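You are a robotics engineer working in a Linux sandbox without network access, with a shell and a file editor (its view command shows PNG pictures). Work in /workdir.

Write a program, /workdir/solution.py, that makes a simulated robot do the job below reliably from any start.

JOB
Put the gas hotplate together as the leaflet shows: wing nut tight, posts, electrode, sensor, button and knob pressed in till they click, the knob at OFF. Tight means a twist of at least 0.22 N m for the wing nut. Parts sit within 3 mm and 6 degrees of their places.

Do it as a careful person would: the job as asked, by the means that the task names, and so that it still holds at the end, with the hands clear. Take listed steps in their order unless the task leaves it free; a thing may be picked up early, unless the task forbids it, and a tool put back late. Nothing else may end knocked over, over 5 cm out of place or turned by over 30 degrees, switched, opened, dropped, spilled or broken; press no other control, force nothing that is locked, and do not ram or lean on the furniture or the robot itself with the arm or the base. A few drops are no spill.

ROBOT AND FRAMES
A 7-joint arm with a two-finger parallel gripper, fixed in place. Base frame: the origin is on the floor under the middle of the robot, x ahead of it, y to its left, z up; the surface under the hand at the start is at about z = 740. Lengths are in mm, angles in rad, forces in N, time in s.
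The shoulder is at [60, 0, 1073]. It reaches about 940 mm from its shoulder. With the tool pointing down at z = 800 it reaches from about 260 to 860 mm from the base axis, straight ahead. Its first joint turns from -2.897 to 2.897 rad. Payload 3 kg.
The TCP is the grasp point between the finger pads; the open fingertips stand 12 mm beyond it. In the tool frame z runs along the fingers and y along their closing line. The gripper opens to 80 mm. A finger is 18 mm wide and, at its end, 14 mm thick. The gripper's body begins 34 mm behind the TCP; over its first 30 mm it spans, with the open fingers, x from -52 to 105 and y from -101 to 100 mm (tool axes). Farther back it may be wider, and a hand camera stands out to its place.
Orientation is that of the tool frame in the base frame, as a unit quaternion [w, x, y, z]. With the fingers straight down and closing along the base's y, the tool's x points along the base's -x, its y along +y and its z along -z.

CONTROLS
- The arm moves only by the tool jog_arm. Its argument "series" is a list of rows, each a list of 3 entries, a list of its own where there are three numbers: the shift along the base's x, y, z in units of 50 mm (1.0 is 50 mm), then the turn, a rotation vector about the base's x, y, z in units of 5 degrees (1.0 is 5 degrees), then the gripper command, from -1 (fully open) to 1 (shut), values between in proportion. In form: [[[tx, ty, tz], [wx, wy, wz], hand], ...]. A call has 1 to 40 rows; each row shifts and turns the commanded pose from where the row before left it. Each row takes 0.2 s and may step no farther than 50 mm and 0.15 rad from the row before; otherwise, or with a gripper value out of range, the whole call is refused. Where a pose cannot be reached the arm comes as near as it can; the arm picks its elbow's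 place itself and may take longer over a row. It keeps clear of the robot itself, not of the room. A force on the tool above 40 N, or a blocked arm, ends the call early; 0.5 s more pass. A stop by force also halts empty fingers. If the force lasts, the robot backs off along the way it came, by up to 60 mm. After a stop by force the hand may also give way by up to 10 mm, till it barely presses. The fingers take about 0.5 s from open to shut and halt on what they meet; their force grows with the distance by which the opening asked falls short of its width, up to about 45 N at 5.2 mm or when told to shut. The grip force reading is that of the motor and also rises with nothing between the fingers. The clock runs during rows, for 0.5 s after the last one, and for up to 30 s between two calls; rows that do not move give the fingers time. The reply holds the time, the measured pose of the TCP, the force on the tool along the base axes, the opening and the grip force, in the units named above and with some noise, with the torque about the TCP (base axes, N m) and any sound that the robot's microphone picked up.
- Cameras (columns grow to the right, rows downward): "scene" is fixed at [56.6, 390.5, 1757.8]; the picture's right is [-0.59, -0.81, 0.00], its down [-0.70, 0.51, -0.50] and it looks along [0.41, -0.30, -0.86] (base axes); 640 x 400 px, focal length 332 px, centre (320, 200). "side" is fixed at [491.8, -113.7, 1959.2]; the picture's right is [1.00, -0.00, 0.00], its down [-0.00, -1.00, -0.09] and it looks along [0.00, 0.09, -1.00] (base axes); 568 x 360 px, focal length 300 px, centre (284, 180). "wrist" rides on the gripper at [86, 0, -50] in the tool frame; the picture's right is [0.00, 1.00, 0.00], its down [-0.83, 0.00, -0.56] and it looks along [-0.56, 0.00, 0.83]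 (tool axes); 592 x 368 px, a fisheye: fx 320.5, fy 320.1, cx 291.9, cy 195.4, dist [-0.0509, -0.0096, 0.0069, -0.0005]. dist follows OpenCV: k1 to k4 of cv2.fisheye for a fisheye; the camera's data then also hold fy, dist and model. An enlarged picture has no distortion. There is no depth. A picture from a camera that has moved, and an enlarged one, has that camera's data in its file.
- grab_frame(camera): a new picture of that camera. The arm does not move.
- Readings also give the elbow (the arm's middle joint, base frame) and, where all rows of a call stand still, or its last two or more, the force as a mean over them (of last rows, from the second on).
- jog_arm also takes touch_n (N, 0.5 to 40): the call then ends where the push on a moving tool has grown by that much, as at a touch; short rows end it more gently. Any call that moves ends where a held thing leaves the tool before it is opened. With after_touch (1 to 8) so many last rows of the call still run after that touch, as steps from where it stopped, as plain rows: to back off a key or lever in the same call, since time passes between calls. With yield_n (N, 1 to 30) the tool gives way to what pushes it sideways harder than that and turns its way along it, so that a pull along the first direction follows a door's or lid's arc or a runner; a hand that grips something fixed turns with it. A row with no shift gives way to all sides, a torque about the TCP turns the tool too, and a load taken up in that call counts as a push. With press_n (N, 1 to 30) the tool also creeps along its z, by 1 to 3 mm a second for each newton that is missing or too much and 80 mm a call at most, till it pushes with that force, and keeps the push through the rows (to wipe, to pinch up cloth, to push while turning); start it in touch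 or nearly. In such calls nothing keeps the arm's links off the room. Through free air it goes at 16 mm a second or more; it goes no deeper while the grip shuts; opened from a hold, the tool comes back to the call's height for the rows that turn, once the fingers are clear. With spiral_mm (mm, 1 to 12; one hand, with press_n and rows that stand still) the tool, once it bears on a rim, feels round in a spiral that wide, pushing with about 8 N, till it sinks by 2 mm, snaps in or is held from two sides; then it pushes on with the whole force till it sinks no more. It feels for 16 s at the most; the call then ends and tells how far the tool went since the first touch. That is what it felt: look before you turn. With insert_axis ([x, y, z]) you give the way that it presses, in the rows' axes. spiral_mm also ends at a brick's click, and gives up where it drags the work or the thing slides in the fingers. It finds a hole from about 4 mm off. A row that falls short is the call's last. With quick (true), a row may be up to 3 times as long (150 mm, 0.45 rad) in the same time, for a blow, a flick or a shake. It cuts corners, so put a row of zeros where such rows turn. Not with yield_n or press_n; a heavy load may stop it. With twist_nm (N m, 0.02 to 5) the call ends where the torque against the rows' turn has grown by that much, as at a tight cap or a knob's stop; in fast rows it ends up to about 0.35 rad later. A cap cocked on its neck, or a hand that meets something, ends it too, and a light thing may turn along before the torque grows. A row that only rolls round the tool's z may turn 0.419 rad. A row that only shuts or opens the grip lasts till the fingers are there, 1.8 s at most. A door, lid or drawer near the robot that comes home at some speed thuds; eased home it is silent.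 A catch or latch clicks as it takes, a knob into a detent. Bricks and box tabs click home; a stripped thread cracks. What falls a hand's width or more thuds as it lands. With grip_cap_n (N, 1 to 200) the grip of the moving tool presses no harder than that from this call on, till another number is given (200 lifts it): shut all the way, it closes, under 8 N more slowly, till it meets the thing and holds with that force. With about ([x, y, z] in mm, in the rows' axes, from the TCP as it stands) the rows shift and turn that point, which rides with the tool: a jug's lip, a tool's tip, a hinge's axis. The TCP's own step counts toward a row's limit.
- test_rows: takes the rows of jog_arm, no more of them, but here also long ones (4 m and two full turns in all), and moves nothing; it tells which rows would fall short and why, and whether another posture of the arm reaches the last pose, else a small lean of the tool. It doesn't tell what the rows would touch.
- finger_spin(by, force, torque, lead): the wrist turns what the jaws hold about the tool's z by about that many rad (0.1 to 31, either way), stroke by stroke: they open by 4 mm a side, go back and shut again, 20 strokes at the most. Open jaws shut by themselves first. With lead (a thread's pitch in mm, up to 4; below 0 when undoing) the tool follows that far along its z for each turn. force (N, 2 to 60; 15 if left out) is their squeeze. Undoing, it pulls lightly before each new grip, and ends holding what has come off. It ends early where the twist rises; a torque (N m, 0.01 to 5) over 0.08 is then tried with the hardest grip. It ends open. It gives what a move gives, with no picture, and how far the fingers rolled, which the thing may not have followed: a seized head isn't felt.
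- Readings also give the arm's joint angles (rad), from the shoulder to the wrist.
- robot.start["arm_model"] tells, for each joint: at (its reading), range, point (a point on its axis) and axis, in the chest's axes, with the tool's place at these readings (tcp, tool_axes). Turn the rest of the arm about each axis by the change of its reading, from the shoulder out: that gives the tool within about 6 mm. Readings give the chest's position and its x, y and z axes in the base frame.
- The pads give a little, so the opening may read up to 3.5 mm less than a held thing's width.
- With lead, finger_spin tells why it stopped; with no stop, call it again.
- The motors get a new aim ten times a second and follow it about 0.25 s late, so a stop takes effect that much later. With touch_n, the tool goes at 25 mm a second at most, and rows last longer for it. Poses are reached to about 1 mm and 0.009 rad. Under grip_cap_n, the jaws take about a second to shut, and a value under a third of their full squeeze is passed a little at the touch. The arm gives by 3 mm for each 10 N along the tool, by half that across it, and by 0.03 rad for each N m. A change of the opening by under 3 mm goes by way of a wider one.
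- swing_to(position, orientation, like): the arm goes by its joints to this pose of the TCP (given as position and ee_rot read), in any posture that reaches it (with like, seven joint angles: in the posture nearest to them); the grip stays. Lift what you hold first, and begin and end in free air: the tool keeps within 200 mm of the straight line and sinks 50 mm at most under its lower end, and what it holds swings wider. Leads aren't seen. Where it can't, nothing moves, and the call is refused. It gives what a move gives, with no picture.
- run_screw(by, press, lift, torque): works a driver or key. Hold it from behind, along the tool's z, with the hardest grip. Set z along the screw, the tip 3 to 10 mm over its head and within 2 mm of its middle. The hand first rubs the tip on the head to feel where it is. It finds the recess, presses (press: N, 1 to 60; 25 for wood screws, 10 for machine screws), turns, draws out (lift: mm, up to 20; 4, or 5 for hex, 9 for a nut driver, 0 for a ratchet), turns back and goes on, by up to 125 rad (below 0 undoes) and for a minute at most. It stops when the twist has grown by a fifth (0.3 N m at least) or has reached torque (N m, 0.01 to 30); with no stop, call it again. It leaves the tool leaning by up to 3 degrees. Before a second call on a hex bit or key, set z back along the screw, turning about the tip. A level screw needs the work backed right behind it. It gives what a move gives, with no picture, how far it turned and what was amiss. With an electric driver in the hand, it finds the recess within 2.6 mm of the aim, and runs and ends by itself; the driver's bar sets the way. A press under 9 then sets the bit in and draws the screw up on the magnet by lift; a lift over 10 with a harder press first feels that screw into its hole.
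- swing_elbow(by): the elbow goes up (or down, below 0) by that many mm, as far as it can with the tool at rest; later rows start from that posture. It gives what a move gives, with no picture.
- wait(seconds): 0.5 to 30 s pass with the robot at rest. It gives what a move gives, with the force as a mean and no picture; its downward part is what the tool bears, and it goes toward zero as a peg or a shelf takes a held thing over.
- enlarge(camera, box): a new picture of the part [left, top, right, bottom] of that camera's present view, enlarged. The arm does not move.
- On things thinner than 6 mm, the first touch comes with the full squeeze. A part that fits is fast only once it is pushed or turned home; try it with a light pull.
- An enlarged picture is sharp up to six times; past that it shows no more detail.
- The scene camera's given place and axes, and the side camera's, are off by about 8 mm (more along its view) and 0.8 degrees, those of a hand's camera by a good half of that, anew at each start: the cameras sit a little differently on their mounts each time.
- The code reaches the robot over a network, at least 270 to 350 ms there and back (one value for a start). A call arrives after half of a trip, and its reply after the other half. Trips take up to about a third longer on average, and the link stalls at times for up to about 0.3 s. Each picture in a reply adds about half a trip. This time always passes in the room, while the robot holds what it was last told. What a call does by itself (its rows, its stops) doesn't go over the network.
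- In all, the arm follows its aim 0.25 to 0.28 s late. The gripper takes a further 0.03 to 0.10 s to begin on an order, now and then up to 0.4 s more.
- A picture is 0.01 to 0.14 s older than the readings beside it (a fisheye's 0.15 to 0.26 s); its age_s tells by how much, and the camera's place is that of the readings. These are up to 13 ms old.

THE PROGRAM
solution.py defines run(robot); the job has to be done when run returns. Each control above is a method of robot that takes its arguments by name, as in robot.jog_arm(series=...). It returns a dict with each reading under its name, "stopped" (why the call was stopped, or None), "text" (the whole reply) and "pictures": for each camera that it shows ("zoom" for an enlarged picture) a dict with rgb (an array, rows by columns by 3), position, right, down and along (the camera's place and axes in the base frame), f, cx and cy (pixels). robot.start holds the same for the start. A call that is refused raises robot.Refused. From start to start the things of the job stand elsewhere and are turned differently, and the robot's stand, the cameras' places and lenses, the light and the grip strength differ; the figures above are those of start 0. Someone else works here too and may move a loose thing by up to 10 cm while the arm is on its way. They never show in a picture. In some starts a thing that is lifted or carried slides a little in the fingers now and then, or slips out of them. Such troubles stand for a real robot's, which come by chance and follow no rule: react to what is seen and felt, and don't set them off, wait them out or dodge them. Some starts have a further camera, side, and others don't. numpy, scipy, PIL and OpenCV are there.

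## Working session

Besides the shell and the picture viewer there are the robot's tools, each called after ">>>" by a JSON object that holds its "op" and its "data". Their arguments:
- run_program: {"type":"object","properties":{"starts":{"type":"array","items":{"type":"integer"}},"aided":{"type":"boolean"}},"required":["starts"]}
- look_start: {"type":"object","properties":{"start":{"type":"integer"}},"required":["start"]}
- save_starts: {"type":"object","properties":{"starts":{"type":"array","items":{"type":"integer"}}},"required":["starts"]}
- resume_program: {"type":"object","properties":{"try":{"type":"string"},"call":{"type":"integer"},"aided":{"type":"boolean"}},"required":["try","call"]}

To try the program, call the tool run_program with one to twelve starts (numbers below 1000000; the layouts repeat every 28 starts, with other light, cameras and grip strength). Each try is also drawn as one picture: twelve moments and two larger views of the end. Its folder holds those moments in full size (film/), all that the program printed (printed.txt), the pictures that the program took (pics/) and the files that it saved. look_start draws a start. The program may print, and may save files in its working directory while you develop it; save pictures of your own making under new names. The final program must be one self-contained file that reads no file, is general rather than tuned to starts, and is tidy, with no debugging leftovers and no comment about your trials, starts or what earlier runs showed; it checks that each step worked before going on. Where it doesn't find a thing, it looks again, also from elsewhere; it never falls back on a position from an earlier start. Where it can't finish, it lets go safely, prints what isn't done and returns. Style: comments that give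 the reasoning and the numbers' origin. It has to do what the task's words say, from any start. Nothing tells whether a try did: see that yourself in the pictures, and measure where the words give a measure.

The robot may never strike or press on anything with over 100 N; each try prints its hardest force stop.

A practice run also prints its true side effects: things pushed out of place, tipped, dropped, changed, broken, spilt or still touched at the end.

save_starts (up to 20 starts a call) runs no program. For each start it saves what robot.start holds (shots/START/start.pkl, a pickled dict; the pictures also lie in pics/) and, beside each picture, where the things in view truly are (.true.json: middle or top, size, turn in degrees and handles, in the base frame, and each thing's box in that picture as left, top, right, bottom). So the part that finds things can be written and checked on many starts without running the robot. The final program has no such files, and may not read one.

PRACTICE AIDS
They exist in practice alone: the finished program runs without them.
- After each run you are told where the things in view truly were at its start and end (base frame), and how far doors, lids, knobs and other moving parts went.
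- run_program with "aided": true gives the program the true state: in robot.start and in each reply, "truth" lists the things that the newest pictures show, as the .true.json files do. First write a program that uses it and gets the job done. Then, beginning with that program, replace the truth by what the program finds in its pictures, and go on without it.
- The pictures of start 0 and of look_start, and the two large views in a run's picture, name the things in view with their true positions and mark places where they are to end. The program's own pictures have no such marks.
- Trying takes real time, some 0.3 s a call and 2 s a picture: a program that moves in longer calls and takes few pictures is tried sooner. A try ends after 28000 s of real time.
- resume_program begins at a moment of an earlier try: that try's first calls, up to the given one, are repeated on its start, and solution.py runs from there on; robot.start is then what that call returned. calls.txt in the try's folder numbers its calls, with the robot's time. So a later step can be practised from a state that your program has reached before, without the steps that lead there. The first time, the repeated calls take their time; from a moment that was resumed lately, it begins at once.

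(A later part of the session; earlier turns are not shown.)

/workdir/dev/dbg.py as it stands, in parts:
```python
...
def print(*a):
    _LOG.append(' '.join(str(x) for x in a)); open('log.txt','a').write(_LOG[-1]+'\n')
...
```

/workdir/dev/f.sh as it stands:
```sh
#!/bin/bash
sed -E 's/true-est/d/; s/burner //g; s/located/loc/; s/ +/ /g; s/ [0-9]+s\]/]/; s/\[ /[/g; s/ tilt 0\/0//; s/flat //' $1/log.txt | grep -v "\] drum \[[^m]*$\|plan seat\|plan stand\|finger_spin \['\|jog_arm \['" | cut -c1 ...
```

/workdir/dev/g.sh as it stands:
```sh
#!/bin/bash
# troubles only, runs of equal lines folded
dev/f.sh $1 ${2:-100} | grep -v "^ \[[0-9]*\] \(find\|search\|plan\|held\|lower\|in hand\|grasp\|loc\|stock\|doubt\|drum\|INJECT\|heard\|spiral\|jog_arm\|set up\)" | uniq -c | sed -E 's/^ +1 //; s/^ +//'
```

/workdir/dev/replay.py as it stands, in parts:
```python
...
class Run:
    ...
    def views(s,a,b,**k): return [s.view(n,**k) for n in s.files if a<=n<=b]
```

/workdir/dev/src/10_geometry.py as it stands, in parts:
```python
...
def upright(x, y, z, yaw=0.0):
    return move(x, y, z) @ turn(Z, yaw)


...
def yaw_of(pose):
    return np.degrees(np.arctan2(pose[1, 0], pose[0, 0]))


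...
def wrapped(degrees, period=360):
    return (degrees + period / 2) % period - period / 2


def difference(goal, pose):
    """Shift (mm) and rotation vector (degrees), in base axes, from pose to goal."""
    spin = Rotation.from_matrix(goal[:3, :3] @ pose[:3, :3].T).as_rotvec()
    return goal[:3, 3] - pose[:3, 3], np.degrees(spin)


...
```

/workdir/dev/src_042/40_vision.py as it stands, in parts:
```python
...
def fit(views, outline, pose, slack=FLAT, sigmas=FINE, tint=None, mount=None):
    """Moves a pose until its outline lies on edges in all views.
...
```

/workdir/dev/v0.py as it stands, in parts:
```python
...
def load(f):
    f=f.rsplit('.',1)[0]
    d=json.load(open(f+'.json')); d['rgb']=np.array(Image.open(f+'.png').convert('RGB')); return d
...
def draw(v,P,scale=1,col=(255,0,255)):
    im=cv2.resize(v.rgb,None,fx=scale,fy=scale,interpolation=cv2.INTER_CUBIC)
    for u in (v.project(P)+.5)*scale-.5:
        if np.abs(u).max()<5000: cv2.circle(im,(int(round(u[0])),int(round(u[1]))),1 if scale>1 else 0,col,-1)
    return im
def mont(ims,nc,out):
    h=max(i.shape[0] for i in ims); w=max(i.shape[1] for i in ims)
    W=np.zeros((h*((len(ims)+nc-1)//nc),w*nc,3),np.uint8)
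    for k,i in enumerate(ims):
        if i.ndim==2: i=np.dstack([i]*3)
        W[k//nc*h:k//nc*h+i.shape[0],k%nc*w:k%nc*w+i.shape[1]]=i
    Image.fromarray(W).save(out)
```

>>> {"op": "run_program", "data": {"starts": [18,19,20,21]}}

```text
start 18: the program ran to its end; ended at 1346 s after 563 calls; force stops 0; side effects: none; picture: runs/043_start18/film.png
truly, at the start (base frame, mm): gas hotplate drum middle [626.0, 10.0, 784.0], turned -90.0 degrees; burner hub middle [442.0, 204.0, 754.0], turned -101.0 degrees; burner arm middle [509.0, -203.0, 747.0], turned -170.0 degrees; burner arm middle [870.0, -182.0, 751.0], turned 166.0 degrees; burner arm middle [673.0, -227.0, 762.0], turned -90.0 degrees; burner arm middle [855.0, -329.0, 747.0], turned -33.0 degrees; burner arm middle [837.0, -81.0, 747.0], turned 87.0 degrees; burner arm middle [625.0, -424.0, 747.0], turned 52.0 degrees; burner cover middle [432.0, 491.0, 745.0], turned -162.0 degrees; crepe plate middle [688.0, 400.0, 752.0], turned -96.0 degrees; wing nut middle [490.0, 294.0, 749.0], turned -42.0 degrees; plate post middle [654.0, -328.0, 788.0], turned -90.0 degrees; plate post middle [699.0, -328.0, 788.0], turned -90.0 degrees; plate post middle [744.0, -328.0, 788.0], turned -90.0 degrees; spark electrode middle [609.0, -329.0, 776.0], turned -90.0 degrees; flame sensor middle [564.0, -329.0, 776.0], turned -90.0 degrees
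truly, at the end (base frame, mm): gas hotplate drum middle [626.0, 10.0, 784.0], turned -90.0 degrees; burner hub middle [665.0, 9.0, 776.0], turned -150.0 degrees; burner arm middle [611.0, -22.0, 791.0], turned -150.0 degrees; burner arm middle [665.0, 72.0, 791.0], turned 90.0 degrees; burner arm middle [665.0, -53.0, 791.0], turned -90.0 degrees; burner arm middle [610.0, 41.0, 791.0], turned 150.0 degrees; burner arm middle [720.0, -22.0, 791.0], turned -30.0 degrees; burner arm middle [720.0, 42.0, 791.0], turned 30.0 degrees; burner cover middle [665.0, 9.0, 808.0], turned 153.0 degrees; crepe plate middle [664.0, 11.0, 844.0], turned -90.0 degrees; wing nut middle [665.0, 10.0, 823.0], turned -160.0 degrees; plate post middle [783.0, 10.0, 802.0], turned -90.0 degrees; plate post middle [606.0, -92.0, 802.0], turned 75.0 degrees; plate post middle [606.0, 112.0, 802.0], turned 135.0 degrees; gas knob middle [492.0, 35.0, 811.0], turned -90.0 degrees; red spark button middle [492.0, -25.0, 809.0], turned -106.0 degrees
[] drops 1 troubles 2    [561 1346s] end cpu 80 mem 306

start 19: the program ran to its end; ended at 1790 s after 930 calls; force stops 1, the hardest at 40 N; side effects: none; picture: runs/043_start19/film.png
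truly, at the start (base frame, mm): gas hotplate drum middle [627.0, -90.0, 784.0], turned -90.0 degrees; burner hub middle [449.0, 148.0, 754.0], turned 55.0 degrees; burner arm middle [456.0, -340.0, 747.0], turned 124.0 degrees; burner arm middle [547.0, -342.0, 762.0], turned 82.0 degrees; burner arm middle [748.0, -286.0, 755.0], turned -179.0 degrees; burner arm middle [847.0, -368.0, 747.0], turned -87.0 degrees; burner arm middle [860.0, -257.0, 747.0], turned -68.0 degrees; burner arm middle [665.0, -496.0, 747.0], turned 166.0 degrees; burner cover middle [449.0, 498.0, 745.0], turned 44.0 degrees; crepe plate middle [714.0, 371.0, 752.0], turned -91.0 degrees; wing nut middle [465.0, 251.0, 749.0], turned 24.0 degrees; plate post middle [670.0, -436.0, 788.0], turned -89.0 degrees; plate post middle [715.0, -435.0, 788.0], turned -89.0 degrees; plate post middle [760.0, -434.0, 788.0], turned -89.0 degrees; spark electrode middle [625.0, -436.0, 776.0], turned -89.0 degrees; flame sensor middle [580.0, -437.0, 776.0], turned -89.0 degrees
truly, at the end (base frame, mm): gas hotplate drum middle [627.0, -90.0, 784.0], turned -90.0 degrees; burner hub middle [665.0, -90.0, 776.0], turned 31.0 degrees; burner arm middle [610.0, -59.0, 792.0], turned 149.0 degrees; burner arm middle [665.0, -28.0, 792.0], turned 90.0 degrees; burner arm middle [610.0, -122.0, 792.0], turned -151.0 degrees; burner arm middle [777.0, -343.0, 747.0], turned -91.0 degrees; burner arm middle [665.0, -154.0, 792.0], turned -91.0 degrees; burner arm middle [625.0, -590.0, 747.0], turned 152.0 degrees; burner cover middle [449.0, 498.0, 745.0], turned 44.0 degrees; crepe plate middle [714.0, 371.0, 752.0], turned -91.0 degrees; plate post middle [613.0, -541.0, 788.0], turned -114.0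 degrees; plate post middle [652.0, -563.0, 788.0], turned -128.0 degrees; plate post middle [692.0, -584.0, 788.0], turned -118.0 degrees; spark electrode middle [573.0, -520.0, 776.0], turned -119.0 degrees; flame sensor middle [533.0, -499.0, 776.0], turned -129.0 degrees; gas knob middle [440.0, 336.0, 751.0], turned 138.0 degrees
['!!! GAVE UP burner arm 5', 'Not done: burner arm 5, burner arm 6, cover, wing nut, electrode, sensor, post, post, post, button, knob, clicks, plate, clicks under the plate'] drops 0 troubles 19    [930 1790s] end cpu 260 mem 288

start 20: the program ran to its end; ended at 1607 s after 701 calls; force stops 0; side effects: none; picture: runs/043_start20/film.png
truly, at the start (base frame, mm): gas hotplate drum middle [488.0, 493.0, 784.0], turned -45.0 degrees; burner hub middle [254.0, 551.0, 754.0], turned -42.0 degrees; burner arm middle [502.0, 219.0, 747.0], turned 125.0 degrees; burner arm middle [316.0, 313.0, 747.0], turned 127.0 degrees; burner arm middle [656.0, 404.0, 755.0], turned 44.0 degrees; burner arm middle [560.0, 213.0, 747.0], turned -29.0 degrees; burner arm middle [721.0, 376.0, 761.0], turned 27.0 degrees; burner arm middle [771.0, 493.0, 747.0], turned 87.0 degrees; burner cover middle [15.0, 696.0, 745.0], turned -163.0 degrees; crepe plate middle [249.0, 800.0, 752.0], turned -51.0 degrees; wing nut middle [164.0, 602.0, 749.0], turned 116.0 degrees; plate post middle [753.0, 199.0, 788.0], turned -21.0 degrees; plate post middle [769.0, 241.0, 788.0], turned -21.0 degrees; plate post middle [785.0, 283.0, 788.0], turned -21.0 degrees; spark electrode middle [736.0, 157.0, 776.0], turned -21.0 degrees; flame sensor middle [720.0, 115.0, 776.0], turned -21.0 degrees
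truly, at the end (base frame, mm): gas hotplate drum middle [488.0, 493.0, 784.0], turned -45.0 degrees; burner hub middle [515.0, 521.0, 776.0], turned -45.0 degrees; burner arm middle [498.0, 460.0, 791.0], turned -106.0 degrees; burner arm middle [471.0, 566.0, 791.0], turned 134.0 degrees; burner arm middle [559.0, 476.0, 791.0], turned -45.0 degrees; burner arm middle [531.0, 582.0, 791.0], turned 74.0 degrees; burner arm middle [576.0, 537.0, 791.0], turned 14.0 degrees; burner arm middle [454.0, 505.0, 791.0], turned -165.0 degrees; burner cover middle [515.0, 521.0, 808.0], turned 155.0 degrees; crepe plate middle [515.0, 520.0, 844.0], turned -45.0 degrees; wing nut middle [515.0, 520.0, 823.0], turned 34.0 degrees; plate post middle [599.0, 603.0, 802.0], turned 99.0 degrees; plate post middle [545.0, 406.0, 802.0], turned -36.0 degrees; plate post middle [401.0, 552.0, 802.0], turned -6.0 degrees; spark electrode middle [464.0, 470.0, 796.0], turned 34.0 degrees; gas knob middle [374.0, 417.0, 811.0], turned -45.0 degrees
[] drops 3 troubles 3    [698 1607s] end cpu 112 mem 300

start 21: the program ran to its end; ended at 1428 s after 626 calls; force stops 0; side effects: none; picture: runs/043_start21/film.png
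truly, at the start (base frame, mm): gas hotplate drum middle [526.0, -40.0, 784.0], turned -90.0 degrees; burner hub middle [354.0, 148.0, 754.0], turned 100.0 degrees; burner arm middle [370.0, -265.0, 747.0], turned 62.0 degrees; burner arm middle [369.0, -400.0, 747.0], turned -172.0 degrees; burner arm middle [734.0, -219.0, 747.0], turned 2.0 degrees; burner arm middle [749.0, -114.0, 747.0], turned 30.0 degrees; burner arm middle [742.0, -386.0, 747.0], turned 117.0 degrees; burner arm middle [554.0, -458.0, 747.0], turned 159.0 degrees; burner cover middle [378.0, 514.0, 745.0], turned -72.0 degrees; crepe plate middle [591.0, 349.0, 752.0], turned -95.0 degrees; wing nut middle [410.0, 289.0, 749.0], turned -91.0 degrees; plate post middle [552.0, -389.0, 788.0], turned -91.0 degrees; plate post middle [597.0, -389.0, 788.0], turned -91.0 degrees; plate post middle [642.0, -390.0, 788.0], turned -91.0 degrees; spark electrode middle [507.0, -388.0, 776.0], turned -91.0 degrees; flame sensor middle [462.0, -387.0, 776.0], turned -91.0 degrees
truly, at the end (base frame, mm): gas hotplate drum middle [526.0, -40.0, 784.0], turned -90.0 degrees; burner hub middle [564.0, -40.0, 776.0], turned 90.0 degrees; burner arm middle [619.0, -8.0, 791.0], turned 30.0 degrees; burner arm middle [565.0, -103.0, 791.0], turned -89.0 degrees; burner arm middle [564.0, 24.0, 791.0], turned 90.0 degrees; burner arm middle [619.0, -70.0, 791.0], turned -29.0 degrees; burner arm middle [510.0, -72.0, 791.0], turned -149.0 degrees; burner arm middle [509.0, -8.0, 791.0], turned 150.0 degrees; burner cover middle [565.0, -39.0, 808.0], turned -132.0 degrees; crepe plate middle [564.0, -41.0, 844.0], turned -89.0 degrees; plate post middle [683.0, -39.0, 802.0], turned 59.0 degrees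; plate post middle [506.0, -142.0, 802.0], turned -76.0 degrees; plate post middle [505.0, 62.0, 802.0], turned 150.0 degrees; gas knob middle [392.0, -15.0, 811.0], turned -90.0 degrees; red spark button middle [392.0, -75.0, 809.0], turned 151.0 degrees; burner arm rest middle [545.0, -270.0, 750.0], turned -180.0 degrees
[] drops 0 troubles 0    [626 1428s] end cpu 79 mem 303
```

```bash
cd /workdir; for s in 18 20; do dev/g.sh runs/043_start$s 120 | grep -v ": done\|press\|plate at"; done; echo; dev/f.sh runs/043_start19 260 | grep "stock" | head -1; dev/f.sh runs/043_start19 200 | sed -n '/arm 3: done/,$p' | grep -v "swing_to" | sed 's/arm //g' | head -130| awk '{printf "%s |", $0} NR%3==0{print ""}'
```

```text
[186] drag arm cost 14.7 tilt 0 [-19.1 -32.9 0. ]
arm 6: the part slipped out of the fingers
[308] DROP arm hand [24. 390. 58.] from [24. 391. 33.]
[370] finger_spin STOPPED the twist at the wrist rose to the torque asked for
[372] nut end z 884.3
knob: the knob has been moved
[517] knob yaw off -0.2
[542] check plate (array([1. , -0.1, -2. ]), array([0. , -0. , -0.6])) 
[561] end cpu 80 mem 306
arm 1: the part slipped out of the fingers
[68] DROP arm hand [-27. 383. 116.] from [-210. -174. 17.]
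[173] drag arm cost 9.6 tilt 0 [6.7 -71.7 0. ]
[243] drag arm cost 7.2 tilt 0 [-22. -9.5 0. ]
[295] swing_to STOPPED the held thing left the tool; the commanded pose is now the measured one
arm 4: the part slipped out of the fingers
[295] DROP arm hand [-1. 361. 90.] from [-7. 373. 37.]
[330] drag arm cost 12.7 tilt 0 [-220. 2.4 0. ]
[348] drag arm cost 9.2 tilt 20 [-54. 0.6 0. ]
[381] drag arm cost 20.5 tilt 35 [-21.8 10. 0. ]
cover: the part slipped out of the fingers
[467] DROP cover hand [-233. 476. 40.] from [-233. 477. 15.]
[516] finger_spin STOPPED the twist at the wrist rose to the torque asked for
[518] nut end z 882.6
[644] knob yaw off -0.1
[669] check plate (array([2.1, 0.2, -2. ]), array([-0. , -0. , 0.7])) 
[679] check plate (array([0. , 0.5, -0. ]), array([-0. , -0. , 0.4])) 
[698] end cpu 112 mem 300

 [37] stock flet[215 270] late[34 467] tray[-15 -224] hub[-223 234] over[-230 582] tton[-248 9] nut[-207 337] arm[193 -165] arm[180 -272] arm[-199 -248] arm[12 -405] arm[-107 -255] arm[-118 -254]
3: done | [671] loc [194. -163. 7.] roll 270 True  | [671] plan bed |
 [671] grasp cost 9.3 tilt 24 open 38  | [676] held w 12.3 | [682] lower 1.5 N gap -0.7 [-0.4 0.1 0.8] w 11.8 |
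 [688] loc [36. 463. 21.] roll 270 True  | [688] grasp cost 0.9 tilt 0 open 38  | [693] held w 12.1 |
 [699] lower 1.5 N gap -0.0 [0.1 1. -0.5] w 12.1 | [701] plan bed | [701] grasp cost 2.4 tilt 65 open 39  |
 [709] held w 13.3 | [714] lower 1.5 N gap -0.3 [0. 0.4 0.4] w 13.2 | [720] loc [36. 463. 25.] roll 0 False  |
 [720] grasp cost 0.7 tilt 7 open 39  | [725] held w 13.2 | [731] lower 4.0 N gap 7.4 [0.5 0. 1. ] w 13.2 |
 [732] lower 7.0 N gap 6.9 [2.5 0.8 1.1] w 13.2 | [733] lower 10.0 N gap -0.1 [5. 2.1 4.7] w 13.2 |4: done |
 [743] loc [185. -273. 7.] roll 270 True  | [743] plan drag | [743] drag cost 10.4 tilt 35 [-70.8 13.1 0. ] |
 [747] lower 2.0 N gap 0.2 [1.2 0.2 0.4] w 0.1 | [748] press [0.8 -0.3 3.9] | [754] loc [127. -264. 7.] roll 270 True  |
 [754] grasp cost 3.1 tilt 35 open 38  |5: the fingers met something at the arm | [768] loc [127. -263. 7.] roll 270 True  |
 [768] grasp cost 3.3 tilt 24 open 38  |5: the fingers met something at the arm | [783] loc [127. -264. 7.] roll 270 True  |
 [783] grasp cost 3.5 tilt 24 open 38  |5: the fingers met something at the arm | [797] loc [127. -263. 7.] roll 270 True  |
 [797] grasp cost 4.4 tilt 24 open 38  |5: the fingers met something at the arm | [811] loc [127. -263. 7.] roll 270 True  |
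 [811] grasp cost 7.0 tilt 35 open 38  |5: the fingers met something at the arm | [825] loc [127. -263. 7.] roll 270 True  |
 [825] grasp cost 7.3 tilt 24 open 38  |5: the fingers met something at the arm | [840] loc [127. -263. 7.] roll 270 True  |
 [840] grasp cost 7.4 tilt 24 open 38  |5: the fingers met something at the arm | [854] loc [127. -263. 7.] roll 270 True  |
 [854] grasp cost 8.5 tilt 24 open 38  |5: the fingers met something at the arm | [868] loc [127. -263. 7.] roll 270 True  |
 [868] plan bed | [868] grasp cost 9.4 tilt 35 open 38  |5: the fingers met something at the arm |
 [882] loc [126. -263. 7.] roll 270 True  | [882] plan drag | [882] drag cost 7.5 tilt 20 [-17.7 16.2 0. ] |
 [886] lower 2.0 N gap 0.1 [0.2 0.1 1.2] w 0.0 | [887] press [-0.7 1.1 4.4] | [893] loc [113. -249. 7.] roll 270 True  |
 [893] grasp cost 2.3 tilt 12 open 30  |5: the fingers met something at the arm | [908] loc [113. -249. 7.] roll 270 True  |
 [908] grasp cost 3.2 tilt 0 open 30  |5: the fingers met something at the arm | [922] loc [115. -250. 7.] roll 270 True  |
 [922] grasp cost 2.5 tilt 24 open 30  |5: the fingers met something at the arm |!!! GAVE UP 5 |
Not done: 5, 6, cover, wing nut, electrode, sensor, post, post, post, button, knob, clicks, plate, clicks under the plate | [930] end cpu 260 mem 288 |
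```

View /workdir/runs/043_start19/film.png

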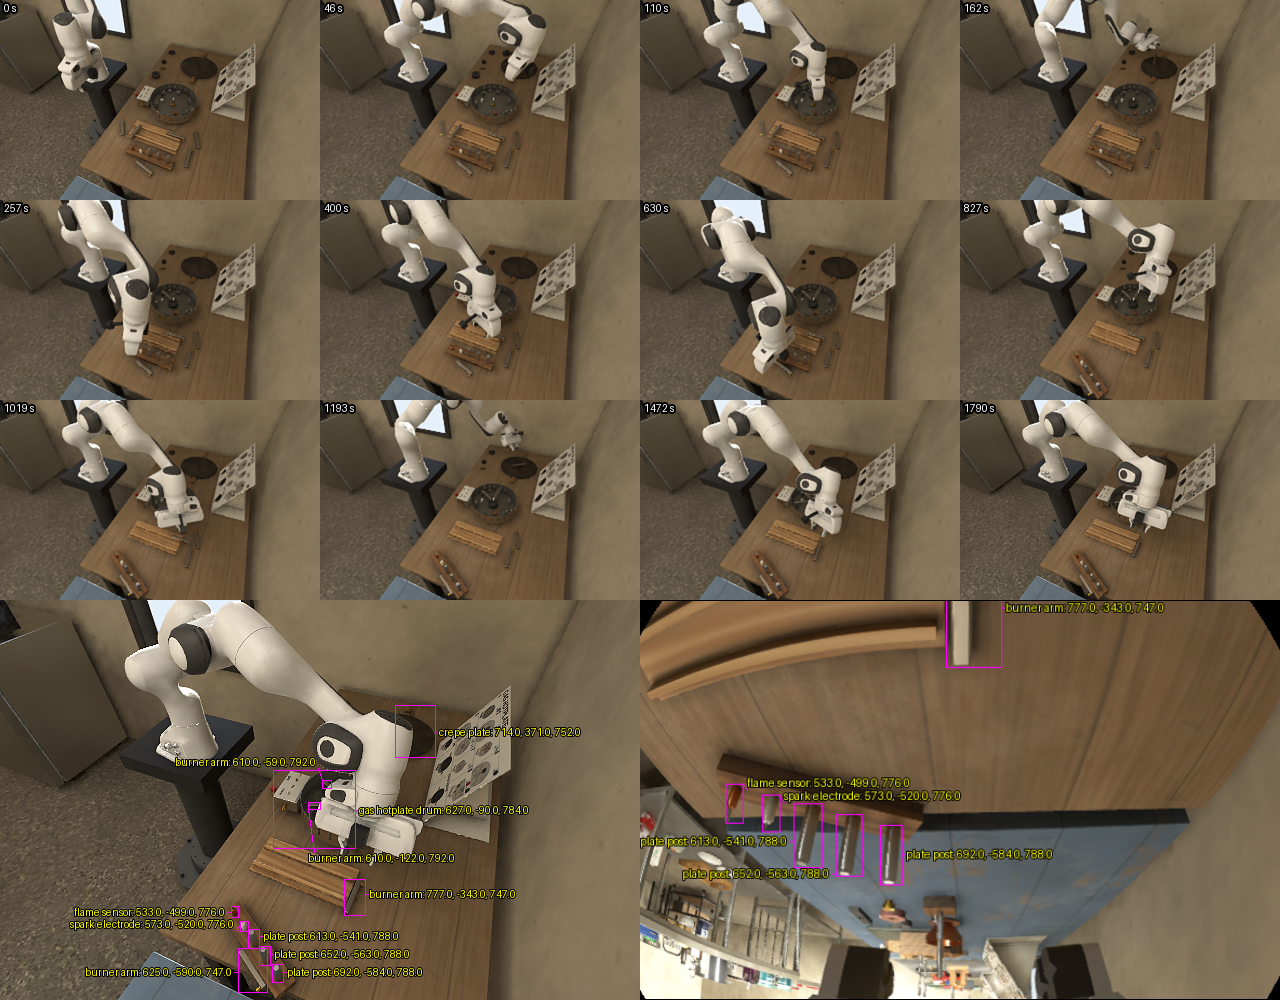

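```bash
cd /workdir; dev/f.sh runs/043_start19 300 | grep "stock\|mount"; dev/f.sh runs/043_start19 100 | sed -n '/arm 1: done/,/arm 3: done/p' | grep -v "swing_to\|find\|plan" | sed 's/arm //g' | awk '{printf "%s |", $0} NR%3==0{print ""}'; ls runs/043_start19/pics | head -50 | tr '\n' ' '; cat dev/replay.py
```

```text
 [17] drum [665.3 -91.1 740.2] -1.58 mount [-1.2 -4.9 14.5] [-0.1 -0.2 1.3] table [69.6 113.9 -0.2]
 [37] stock flet[215 270] late[34 467] tray[-15 -224] hub[-223 234] over[-230 582] tton[-248 9] nut[-207 337] arm[193 -165] arm[180 -272] arm[-199 -248] arm[12 -405] arm[-107 -255] arm[-118 -254]
 [167] stock flet[215 270] late[34 466] rack[17 -341] nsor[-73 -343] rode[-28 -342] post[17 -341] post[62 -341] post[107 -340] tray[-15 -224] over[-230 582] tton[-248 6] nut[-208 337] arm[181 -149] arm[181 -273] arm[4 -404] arm[14 -390] arm[-108 -256]
 [240] stock flet[215 270] late[34 467] over[-229 583] tton[-247 9] nut[-207 338] arm[88 -186] arm[189 -166] arm[181 -272] arm[80 -198]
 [301] stock flet[215 270] late[33 467] tray[-10 -232] over[-231 583] tton[-249 8] nut[-208 336] arm[87 -186] arm[13 -382] arm[29 -379]
 [431] stock flet[216 270] late[35 467] rack[-43 -457] nsor[-123 -414] rode[-83 -435] post[-43 -457] post[-4 -478] post[36 -499] tray[-14 -224] over[-230 583] knob[-234 420] tton[-248 11] nut[-207 338] arm[-31 -497] arm[189 -167] arm[182 -273]
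 [465] stock flet[216 270] rack[-43 -457] late[35 466] rode[-83 -435] post[-43 -457] post[-4 -478] post[36 -499] tray[-14 -224] over[-229 582] knob[-238 422] tton[-247 8] nut[-206 338] arm[191 -166] arm[-41 -490] arm[182 -272]
 [498] stock flet[216 270] rack[-43 -457] late[36 467] nsor[-123 -414] rode[-83 -435] post[-43 -457] post[-4 -478] post[36 -499] tray[-14 -232] over[-228 584] tton[-246 8] nut[-206 339] arm[89 -185] arm[191 -165] arm[-29 -497] arm[182 -271]
 [536] stock flet[216 270] rack[-43 -457] late[36 467] rode[-83 -435] post[-43 -457] post[-4 -478] post[36 -499] tray[-59 -232] over[-228 583] tton[-246 8] nut[-206 338] arm[89 -185] arm[192 -166] arm[182 -272]
1: done | [120] loc plate [35. 462. 10.]  | [124] search 20 0 |
 [126] search 130 0 | [167] stock flet[215 270] late[34 466] rack[17 -341] nsor[-73 -343] rode[-28 -342] post[17 -341] po | [171] loc [-112. -253. 28.] roll 0 False  |
 [171] grasp cost 0.4 tilt 0 open 39  | [176] held w 13.2 | [182] lower 4.0 N gap 8.2 [-0.5 -0.4 0.6] w 13.2 |
 [183] lower 7.0 N gap 7.3 [-1.7 -0.1 1.4] w 13.2 | [184] lower 10.0 N gap 7.0 [-1.7 -0.2 1.5] w 13.2 | [185] jog_STOPPED stopped in row 7: it sank and bears again, or is held from two sides; the com |
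 [185] spiral gap 0.2 |2: done | [196] loc [13. -400. 4.] roll 270 False  |
 [200] search 20 0 | [202] search 130 1 | [206] search 20 0 |
 [240] stock flet[215 270] late[34 467] over[-229 583] tton[-247 9] nut[-207 338] arm[88 -186] arm[1 | [244] loc [68. -207. 17.] roll 270 False  | [248] loc [89. -188. 13.] roll 270 False  |
 [252] loc [194. -162. 7.] roll 270 True  | [256] loc [184. -274. 7.] roll 270 True  | [261] search 20 0 |
 [263] search 130 1 | [267] search 20 0 | [301] stock flet[215 270] late[33 467] tray[-10 -232] over[-231 583] tton[-249 8] nut[-208 336] arm |
 [305] loc [88. -188. 13.] roll 270 False  | [309] loc [11. -401. 5.] roll 270 False  | [309] grasp cost 6.4 tilt 3 open 25  |
3: the fingers met something at the arm | [320] loc plate [36. 464. 10.]  | [325] loc [14. -401. 4.] roll 270 False  |
 [325] grasp cost 7.9 tilt 20 open 21  | [328] jog_STOPPED stopped in row 2: the force on the tool passed its limit at 40 N (the reading |3: the hand did not get there |
 [334] loc plate [35. 464. 10.]  | [338] loc [11. -403. 4.] roll 270 False  | [338] grasp cost 7.6 tilt 0 open 21  |
3: the fingers met something at the arm | [349] loc plate [35. 464. 10.]  | [354] loc [12. -401. 5.] roll 270 False  |
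 [358] loc [20. -395. 29.] roll 270 False  | [358] grasp cost 5.5 tilt 22 open 38  | [361] doubt  |
3: the has been moved | [367] loc plate [35. 465. 10.]  | [371] search 20 0 |
 [373] search 130 1 | [377] loc [-3. -442. 7.] roll 270 True  | [377] grasp cost 1.0 tilt 12 open 25  |
3: the fingers met something at the arm | [386] loc plate [37. 465. 10.]  | [391] search 20 0 |
 [393] search 130 1 | [397] search 20 0 | [431] stock flet[216 270] late[35 467] rack[-43 -457] nsor[-123 -414] rode[-83 -435] post[-43 -457] |
 [436] search 20 0 | [438] search 130 0 | [465] stock flet[216 270] rack[-43 -457] late[35 466] rode[-83 -435] post[-43 -457] post[-4 -478] p |
 [469] search 20 0 | [471] search 130 0 | [498] stock flet[216 270] rack[-43 -457] late[36 467] nsor[-123 -414] rode[-83 -435] post[-43 -457] |
 [502] loc [89. -187. 12.] roll 270 False  | [507] search 20 0 | [509] search 130 0 |
 [536] stock flet[216 270] rack[-43 -457] late[36 467] rode[-83 -435] post[-43 -457] post[-4 -478] p | [540] loc [89. -187. 12.] roll 270 False  | [545] loc [196. -162. 7.] roll 270 True  |
 [549] loc [185. -272. 7.] roll 270 True  | [553] loc [90. -187. 13.] roll 270 False  | [553] drag cost 9.0 tilt 0 [49.9 -20.6 -0. ] |
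 [557] lower 2.0 N gap 1.2 [-0.1 -0.3 0.2] w 0.1 | [558] press [-1.7 0.4 2.6] | [564] loc [114. -197. 14.] roll 270 False  |
 [564] grasp cost 9.7 tilt 0 open 38  | [570] held w 12.4 | [576] lower 1.5 N gap -2.1 [-0.1 -0.7 0. ] w 12.4 |
 [582] loc [35. 467. 21.] roll 270 True  | [582] grasp cost 0.9 tilt 0 open 38  | [587] held w 12.0 |
 [593] lower 1.5 N gap -0.6 [0.5 -0.1 0.6] w 12.0 | [595] grasp cost 2.4 tilt 65 open 39  | [603] held w 13.2 |
 [609] lower 1.5 N gap -0.8 [0.2 -0.8 1.4] w 13.1 | [615] loc [46. 449. 21.] roll 90 True  | [615] grasp cost 1.1 tilt 0 open 38  |
 [620] held w 12.1 | [626] lower 1.5 N gap -0.3 [-0.2 -0.4 0.4] w 12.1 | [628] grasp cost 2.4 tilt 65 open 39  |
 [636] held w 13.1 | [643] lower 1.5 N gap -0.6 [0.3 -0.7 0.7] w 13.0 | [649] loc [36. 467. 25.] roll 0 False  |
 [649] grasp cost 0.6 tilt 6 open 39  | [654] held w 13.2 | [659] lower 3.0 N gap 1.6 [0.4 0.3 -1.3] w 13.2 |
 [660] lower 4.0 N gap 8.3 [1.9 1. 0.6] w 13.2 | [661] lower 7.0 N gap 0.4 [4.7 1.3 -0.5] w 13.2 |3: done |
000_scene.json 000_scene.png 000_side.json 000_side.png 000_wrist.json 000_wrist.png 003_wrist.json 003_wrist.png 006_wrist.json 006_wrist.png 008_wrist.json 008_wrist.png 011_zoom.json 011_zoom.png 013_zoom.json 013_zoom.png 016_zoom.json 016_zoom.png 018_zoom.json 018_zoom.png 021_zoom.json 021_zoom.png 023_wrist.json 023_wrist.png 026_wrist.json 026_wrist.png 028_wrist.json 028_wrist.png 031_wrist.json 031_wrist.png 033_wrist.json 033_wrist.png 036_wrist.json 036_wrist.png 038_wrist.json 038_wrist.png 041_wrist.json 041_wrist.png 043_wrist.json 043_wrist.png 046_wrist.json 046_wrist.png 049_zoom.json 049_zoom.png 052_zoom.json 052_zoom.png 058_zoom.json 058_zoom.png 060_zoom.json 060_zoom.png exec(open('/workdir/dev/off.py').read())
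import re,json
def pic(f):
    p=json.load(open(f[:-4]+'.json')); p['rgb']=np.array(Image.open(f).convert('RGB')); return p
class Run:
    def __init__(s,d):
        s.d=d; s.log=open(d+'/log.txt').read().split('\n')
        calls=[l.split() for l in open(d+'/calls.txt') if l[0].isdigit()]
        F=sorted((f for f in glob.glob(d+'/pics/*.png') if '/000_' not in f),key=lambda f:int(f.split('/')[-1].split('_')[0])); n=[int(c[0]) for c in calls if c[3] in('grab_frame','enlarge')]
        assert len(F)==len(n); s.files=dict(zip(n,F))
        m=[l for l in s.log if 'mount' in l][0]; a=[float(x) for x in re.findall(r'-?\d+\.\d*',m.split('] ',1)[1])]
        s.drum=upright(*a[:4]); s.mount=twist(a[4:10]); s.table=s.drum@move(*a[10:12])
    def view(s,k,width=80,tool=None):
        p=pic(s.files[k]); v=View(p,s.mount,types.SimpleNamespace(pose=np.eye(4),width=width))
        if 'dist' in p: tool=v.nominal@inverse(CAMERA)
        return View(p,s.mount,types.SimpleNamespace(pose=move(z=5000) if tool is None else tool,width=width))
    def views(s,a,b,**k): return [s.view(n,**k) for n in s.files if a<=n<=b]
```

```bash
cd /workdir; grep -h "mount" runs/04[0-3]_*/log.txt | cut -c1-120; grep "\] drum" runs/043_start19/log.txt | cut -c1-60 | head -5; cat > /tmp/b1.py <<'E'
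exec(open('/workdir/dev/replay.py').read())
R=Run('/workdir/runs/043_start19'); print(list(R.files)[:20])
V=R.views(7,17); ims=[]
for v in V: ims.append(cv2.resize(draw(v,drum_outline,R.drum),(440,440))); print(fit([v],drum_outline,R.drum,[.01]*6,[.7])[1])
W=R.views(18,37)
ims+=[v.rgb[:,76:516] for v in W[:1]]
mont(ims,3)
E
python3 /tmp/b1.py
```

```text
   [16 27s] drum [533.4 406.3 739.7] 45.15 mount [-4.7 -0.8  8.9] [-0.1  0.1 -0.6] table [ 71.3 111.8   0.2]
   [17 28s] drum [ 621.8 -109.2  739.7] -0.30 mount [-2.2  2.3 12.5] [ 0.2  0.4 -0.3] table [ 62.9 126.7   0.3]
   [16 31s] drum [534.9 407.1 739.7] 45.20 mount [-5.9 -3.  -8.6] [ 0.1 -0.1  0.2] table [ 81.2 113.1   0.3]
   [16 28s] drum [ 405.8 -463.6  739.9] -45.06 mount [ 2.5 -0.6  5.1] [ 0.1 -0.5 -0.2] table [ 72.8 113.5   0.1]
   [17 30s] drum [599.2 -96.4 739.4] 1.21 mount [4.4 0.7 8.8] [-0.4 -0.3  0.4] table [ 84.  113.5   0.6]
   [16 30s] drum [498.6 370.7 739.4] 44.84 mount [-5.2 -0.7  5.6] [0.2 0.1 0.1] table [ 73.3 111.8   0.6]
   [16 29s] drum [630.  -54.4 739.8] 0.55 mount [-0.1  1.5 -0.7] [ 0.6  0.1 -0.1] table [ 64.5 121.6   0.2]
   [17 31s] drum [616.  -40.4 739.7] -0.16 mount [-1.9  1.1  8.2] [ 0.4 -0.2  0.3] table [ 73.3 113.4   0.3]
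   [17 31s] drum [ 614.9 -140.5  739.7] 0.27 mount [1.6 0.4 6.6] [ 0.4 -0.1  0. ] table [ 74.2 107.8   0.2]
   [17 26s] drum [665.    9.6 740.1] 0.16 mount [-0.2  0.9 -4. ] [0.3 0.3 0.1] table [77.  99.3 -0.2]
   [17 25s] drum [665.3 -91.1 740.2] -1.58 mount [-1.2 -4.9 14.5] [-0.1 -0.2  1.3] table [ 69.6 113.9  -0.2]
   [17 30s] drum [514.8 520.9 740. ] 44.63 mount [ -0.7  -2.5 -10.1] [ 0.2  0.2 -0.3] table [ 63.2 109.3   0. ]
   [16 23s] drum [564.6 -39.1 739.8] 0.44 mount [-3.   3.2  8.6] [ 0.1  0.3 -0.9] table [ 69.5 110.7   0.2]
   [17 25s] drum [665.3 -91.1 740.2] -1.58 mount [-1.2 -4.9 
   [46 86s] drum [665.3 -91.1 740.2] -1.58
   [118 231s] drum [665.3 -91.1 740.2] -1.58
   [189 356s] drum [665.3 -91.1 740.2] -1.58
   [318 590s] drum [664.5 -89.9 740.2] -1.72
[3, 5, 7, 9, 11, 13, 15, 17, 19, 21, 23, 25, 27, 29, 31, 33, 35, 37, 39, 42]
0.44946934741783096
0.5645851941252628
0.7970303344858264
0.7480916053215281
0.7642754487957798
0.7253627107838355
```

View /tmp/a.png

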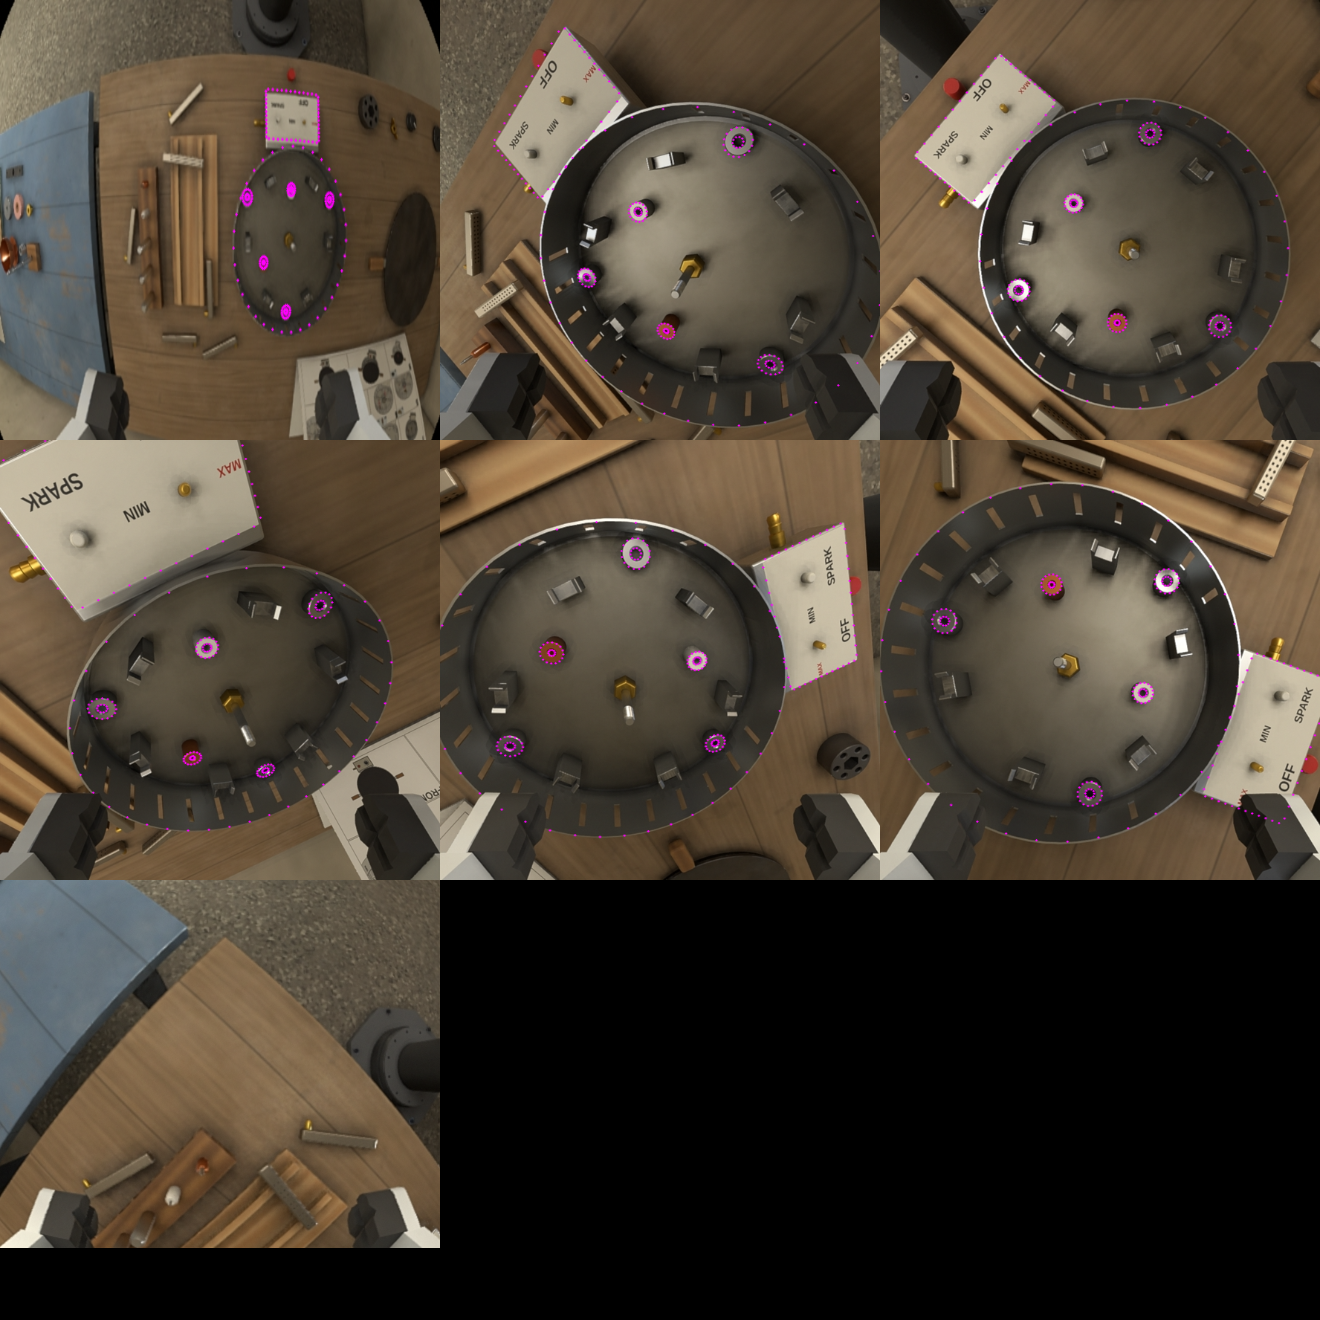

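```bash
cd /workdir; cat > /tmp/b2.py <<'E'
exec(open('/workdir/dev/replay.py').read())
np.set_printoptions(precision=2)
for s in (19,18,20,21):
    R=Run('/workdir/runs/043_start%d'%s)
    V=[v for v in R.views(7,17) if 'dist' not in v.lens]
    for v in V:
        pass
    def go(drum,mount,sig):
        for v in V: v.pose=v.nominal@mount
        d,sp,m=fit(V,drum_outline,drum,(20,20,.3,.01,.01,5),sig,mount=mount)
        print(s,d[:3,3],'%.2f sup %.3f'%(yaw_of(d),sp),m[:3,3],difference(m,np.eye(4))[1],np.array([fit([v],drum_outline,d,[.01]*6,[.7])[1] for v in V])); return d,m
    S=(12,9,6,4,2.5,1.5,1,1,.7)
    d,m=go(R.drum,R.mount,S); d,m=go(d,m,S)
    d,m=go(upright(*R.drum[:3,3],round(yaw_of(R.drum)/45)*45),np.eye(4),S); d,m=go(d,m,S)
    for v in V:
        p,sp=fit([v],drum_outline,d,(9,9,9,3,3,3),S); print('     ','%.2f'%sp,*difference(p,d),v.lens.get('age_s'))
E
python3 /tmp/b2.py; sed -n 8,22p runs/043_start19/calls.txt | cut -c1-200
```

```text
19 [665.31 -90.98 740.12] -1.44 sup 0.724 [-1.46 -4.76 14.63] [-0.09 -0.18  1.13] [0.59 0.81 0.72 0.78 0.73]
19 [665.31 -90.99 740.13] -1.44 sup 0.725 [-1.44 -4.79 14.62] [-0.1  -0.18  1.13] [0.59 0.81 0.72 0.78 0.73]
19 [665.35 -90.9  740.03] -1.36 sup 0.723 [-1.74 -4.65 14.73] [-0.07 -0.13  1.05] [0.6  0.81 0.7  0.78 0.74]
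19 [665.32 -90.98 740.08] -1.43 sup 0.723 [-1.51 -4.81 14.67] [-0.1  -0.17  1.12] [0.59 0.81 0.72 0.78 0.73]
      0.79 [ 0.27  0.53 -0.14] [-0.51 -0.68  0.13] 0.204
      0.82 [-0.17  0.    0.23] [-0.42 -0.06  0.01] 0.2
      0.78 [ 0.51 -0.41 -0.12] [ 0.05 -0.28  0.05] 0.205
      0.79 [-0.02  0.19 -0.44] [ 0.3   0.02 -0.1 ] 0.223
      0.77 [-0.07  0.08 -0.05] [ 0.33 -0.46  0.11] 0.203
18 [664.96   9.61 740.12] 0.18 sup 0.754 [-0.25  0.84 -3.96] [0.33 0.35 0.11] [0.77 0.78 0.77 0.76 0.7 ]
18 [664.96   9.6  740.13] 0.17 sup 0.755 [-0.24  0.75 -3.95] [0.31 0.35 0.12] [0.77 0.78 0.77 0.76 0.7 ]
18 [664.96   9.61 740.12] 0.18 sup 0.754 [-0.25  0.84 -3.95] [0.33 0.35 0.11] [0.77 0.78 0.77 0.76 0.7 ]
18 [664.96   9.6  740.13] 0.17 sup 0.755 [-0.24  0.76 -3.96] [0.31 0.35 0.12] [0.77 0.78 0.77 0.76 0.7 ]
      0.78 [ 0.01 -0.01  0.16] [ 0.1  -0.19 -0.04] 0.17
      0.80 [ 0.03  0.2  -0.03] [ 0.3  -0.63 -0.06] 0.172
      0.77 [-0.15 -0.02  0.31] [0.28 0.05 0.22] 0.194
      0.76 [0.06 0.02 0.01] [ 0.04 -0.12  0.03] 0.194
      0.74 [-0.14 -0.07  0.13] [-0.54 -0.57 -0.09] 0.186
20 [514.79 520.9  739.97] 44.63 sup 0.796 [ -0.72  -2.55 -10.09] [ 0.24  0.24 -0.26] [0.79 0.83 0.81 0.79 0.77]
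20 [514.8  520.9  739.96] 44.63 sup 0.796 [ -0.73  -2.6  -10.08] [ 0.23  0.24 -0.26] [0.8  0.82 0.81 0.79 0.77]
20 [514.79 520.9  739.96] 44.63 sup 0.795 [ -0.72  -2.55 -10.09] [ 0.24  0.24 -0.26] [0.8  0.83 0.81 0.79 0.77]
20 [514.8  520.89 739.97] 44.63 sup 0.796 [ -0.73  -2.59 -10.09] [ 0.24  0.24 -0.26] [0.79 0.83 0.81 0.79 0.77]
      0.80 [0.02 0.05 0.13] [-0.05 -0.15 -0.04] 0.223
      0.83 [-0.22  0.06 -0.13] [0.26 0.07 0.01] 0.235
      0.82 [ 0.16  0.16 -0.11] [0.1  0.06 0.02] 0.24
      0.80 [-0.11  0.29 -0.06] [0.37 0.12 0.01] 0.215
      0.78 [-0.1  -0.11  0.11] [ 0.23  0.13 -0.1 ] 0.228
21 [564.59 -39.09 739.75] 0.45 sup 0.736 [-2.98  3.14  8.65] [ 0.14  0.33 -0.92] [0.75 0.78 0.72 0.74 0.7 ]
21 [564.59 -39.09 739.75] 0.45 sup 0.737 [-2.97  3.07  8.65] [ 0.13  0.33 -0.91] [0.75 0.78 0.72 0.74 0.7 ]
21 [564.59 -39.09 739.75] 0.45 sup 0.736 [-2.98  3.15  8.64] [ 0.14  0.33 -0.92] [0.75 0.78 0.73 0.74 0.7 ]
21 [564.59 -39.1  739.75] 0.44 sup 0.737 [-2.96  3.07  8.64] [ 0.13  0.33 -0.91] [0.75 0.78 0.72 0.74 0.7 ]
      0.76 [ 0.02  0.27 -0.01] [ 0.1  -0.17 -0.03] 0.206
      0.80 [-0.19  0.06  0.2 ] [ 0.28 -0.44 -0.01] 0.229
      0.75 [0.19 0.07 0.35] [ 0.09 -0.12  0.07] 0.197
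      0.77 [0.21 0.39 0.13] [ 0.47 -0.26  0.01] 0.198
      0.73 [-0.14 -0.2   0.  ] [-0.22 -0.14 -0.11] 0.207
8 14.0 s swing_to
9 14.3 s enlarge
10 16.1 s swing_to
11 16.4 s enlarge
12 19.2 s swing_to
13 19.4 s enlarge
14 22.2 s swing_to
15 22.5 s enlarge
16 24.9 s swing_to
17 25.1 s enlarge
18 27.6 s swing_to
19 27.9 s grab_frame
20 30.0 s swing_to
21 30.3 s grab_frame
22 33.0 s swing_to
```

```bash
cd /workdir; cat > /tmp/b3.py <<'E'
exec(open('/workdir/dev/replay.py').read())
np.set_printoptions(precision=2)
def data():
    for s in (19,18,20,21):
        R=Run('/workdir/runs/043_start%d'%s); A=R.views(1,37)
        yield s,[v for v in A if 'dist' not in v.lens][:5],A[:3],[v for v in A[3:] if 'dist' in v.lens],R.drum,R.mount
    for n in (0,1,2,3,5,7,9,10):
        L=load(n); yield n,L['cal'],L['high'],L['survey'],L['drum'],L['mount']
for s,C,Hi,W,drum,mount in data():
    out=[]
    for V in (C,C+Hi,C+W,C+W+Hi):
        for v in V: v.pose=v.nominal@mount
        d,sp,m=fit(V,drum_outline,drum,(20,20,.3,.01,.01,5),(12,9,6,4,2.5,1.5,1,1,.7) if V is C else (4,2.5,1.5,1,1,.7,.7),mount=mount)
        out.append('%s %.2f s%.2f z%.1f r%.2f'%((d[:2,3]-drum[:2,3]).round(1),wrapped(yaw_of(d),45),sp,m[2,3],difference(m,np.eye(4))[1][2]))
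    print(s,len(Hi),' | '.join(out))
E
python3 /tmp/b3.py
```

```text
19 3 [0.  0.1] -1.44 s0.72 z14.6 r1.13 | [0.2 1.2] 0.02 s0.73 z15.2 r-0.31 | [0.2 1.3] 0.01 s0.73 z15.0 r-0.31 | [0.2 1.2] 0.02 s0.74 z15.2 r-0.31
18 3 [-0.  0.] 0.18 s0.75 z-4.0 r0.11 | [-0.1 -0.3] -0.09 s0.75 z-3.4 r0.37 | [-0.1 -0.3] 0.01 s0.76 z-3.3 r0.26 | [-0.1 -0.3] -0.02 s0.76 z-3.3 r0.29
20 3 [-0. -0.] -0.37 s0.80 z-10.1 r-0.26 | [ 0.1 -0.1] -0.52 s0.78 z-9.9 r-0.14 | [ 0.1 -0.1] -0.45 s0.80 z-9.7 r-0.20 | [ 0.1 -0.1] -0.47 s0.78 z-9.7 r-0.18
21 3 [-0.  0.] 0.45 s0.74 z8.6 r-0.92 | [-0.  -0.4] -0.04 s0.73 z8.8 r-0.49 | [-0.1 -0.3] -0.01 s0.75 z8.3 r-0.50 | [-0.1 -0.3] -0.04 s0.74 z8.7 r-0.49
0 3 [0. 0.] -0.53 s0.78 z-0.1 r-0.19 | [0. 0.] -0.51 s0.75 z0.1 r-0.20 | [-0. -0.] -0.55 s0.73 z0.1 r-0.16 | [-0. -0.] -0.54 s0.72 z0.1 r-0.17
1 3 [-0. -0.] -0.46 s0.76 z-2.9 r0.52 | [0.2 0.1] -0.10 s0.72 z-2.7 r0.17 | [0.1 0.1] -0.12 s0.70 z-2.8 r0.18 | [0.1 0.1] -0.11 s0.69 z-2.8 r0.18
2 3 [ 0. -0.] -0.33 s0.78 z-9.7 r0.18 | [0.1 0.1] -0.08 s0.76 z-9.2 r-0.06 | [0.1 0.1] -0.09 s0.75 z-9.1 r-0.05 | [0.1 0.1] -0.08 s0.75 z-9.1 r-0.05
3 3 [ 0. -0.] -0.36 s0.71 z-5.7 r0.53 | [-0.   0.2] -0.06 s0.67 z-5.2 r0.25 | [-0.1  0.1] -0.10 s0.65 z-5.5 r0.28 | [-0.1  0.2] -0.09 s0.65 z-5.4 r0.28
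5 3 [0. 0.] 0.14 s0.73 z2.8 r-0.19 | [ 0.1 -0.1] 0.01 s0.69 z3.1 r-0.07 | [ 0.  -0.1] 0.01 s0.69 z2.8 r-0.07 | [ 0.  -0.1] 0.00 s0.67 z2.9 r-0.07
7 3 [0. 0.] -0.17 s0.76 z-7.2 r-0.48 | [-0.1  0.1] -0.08 s0.75 z-7.0 r-0.56 | [-0.1 -0. ] -0.03 s0.73 z-7.1 r-0.61 | [-0.1  0. ] -0.03 s0.73 z-7.0 r-0.60
9 3 [ 0. -0.] 1.26 s0.75 z-1.5 r-0.08 | [0.  0.1] 1.43 s0.73 z-1.3 r-0.22 | [-0.1  0. ] 1.40 s0.73 z-1.8 r-0.23 | [-0.1  0. ] 1.41 s0.72 z-1.7 r-0.23
10 3 [ 0. -0.] -0.38 s0.72 z-2.7 r0.25 | [0.2 0.1] -0.11 s0.71 z-2.2 r0.01 | [0.2 0.1] -0.13 s0.70 z-1.9 r0.00 | [0.2 0.1] -0.12 s0.70 z-1.8 r0.00
```

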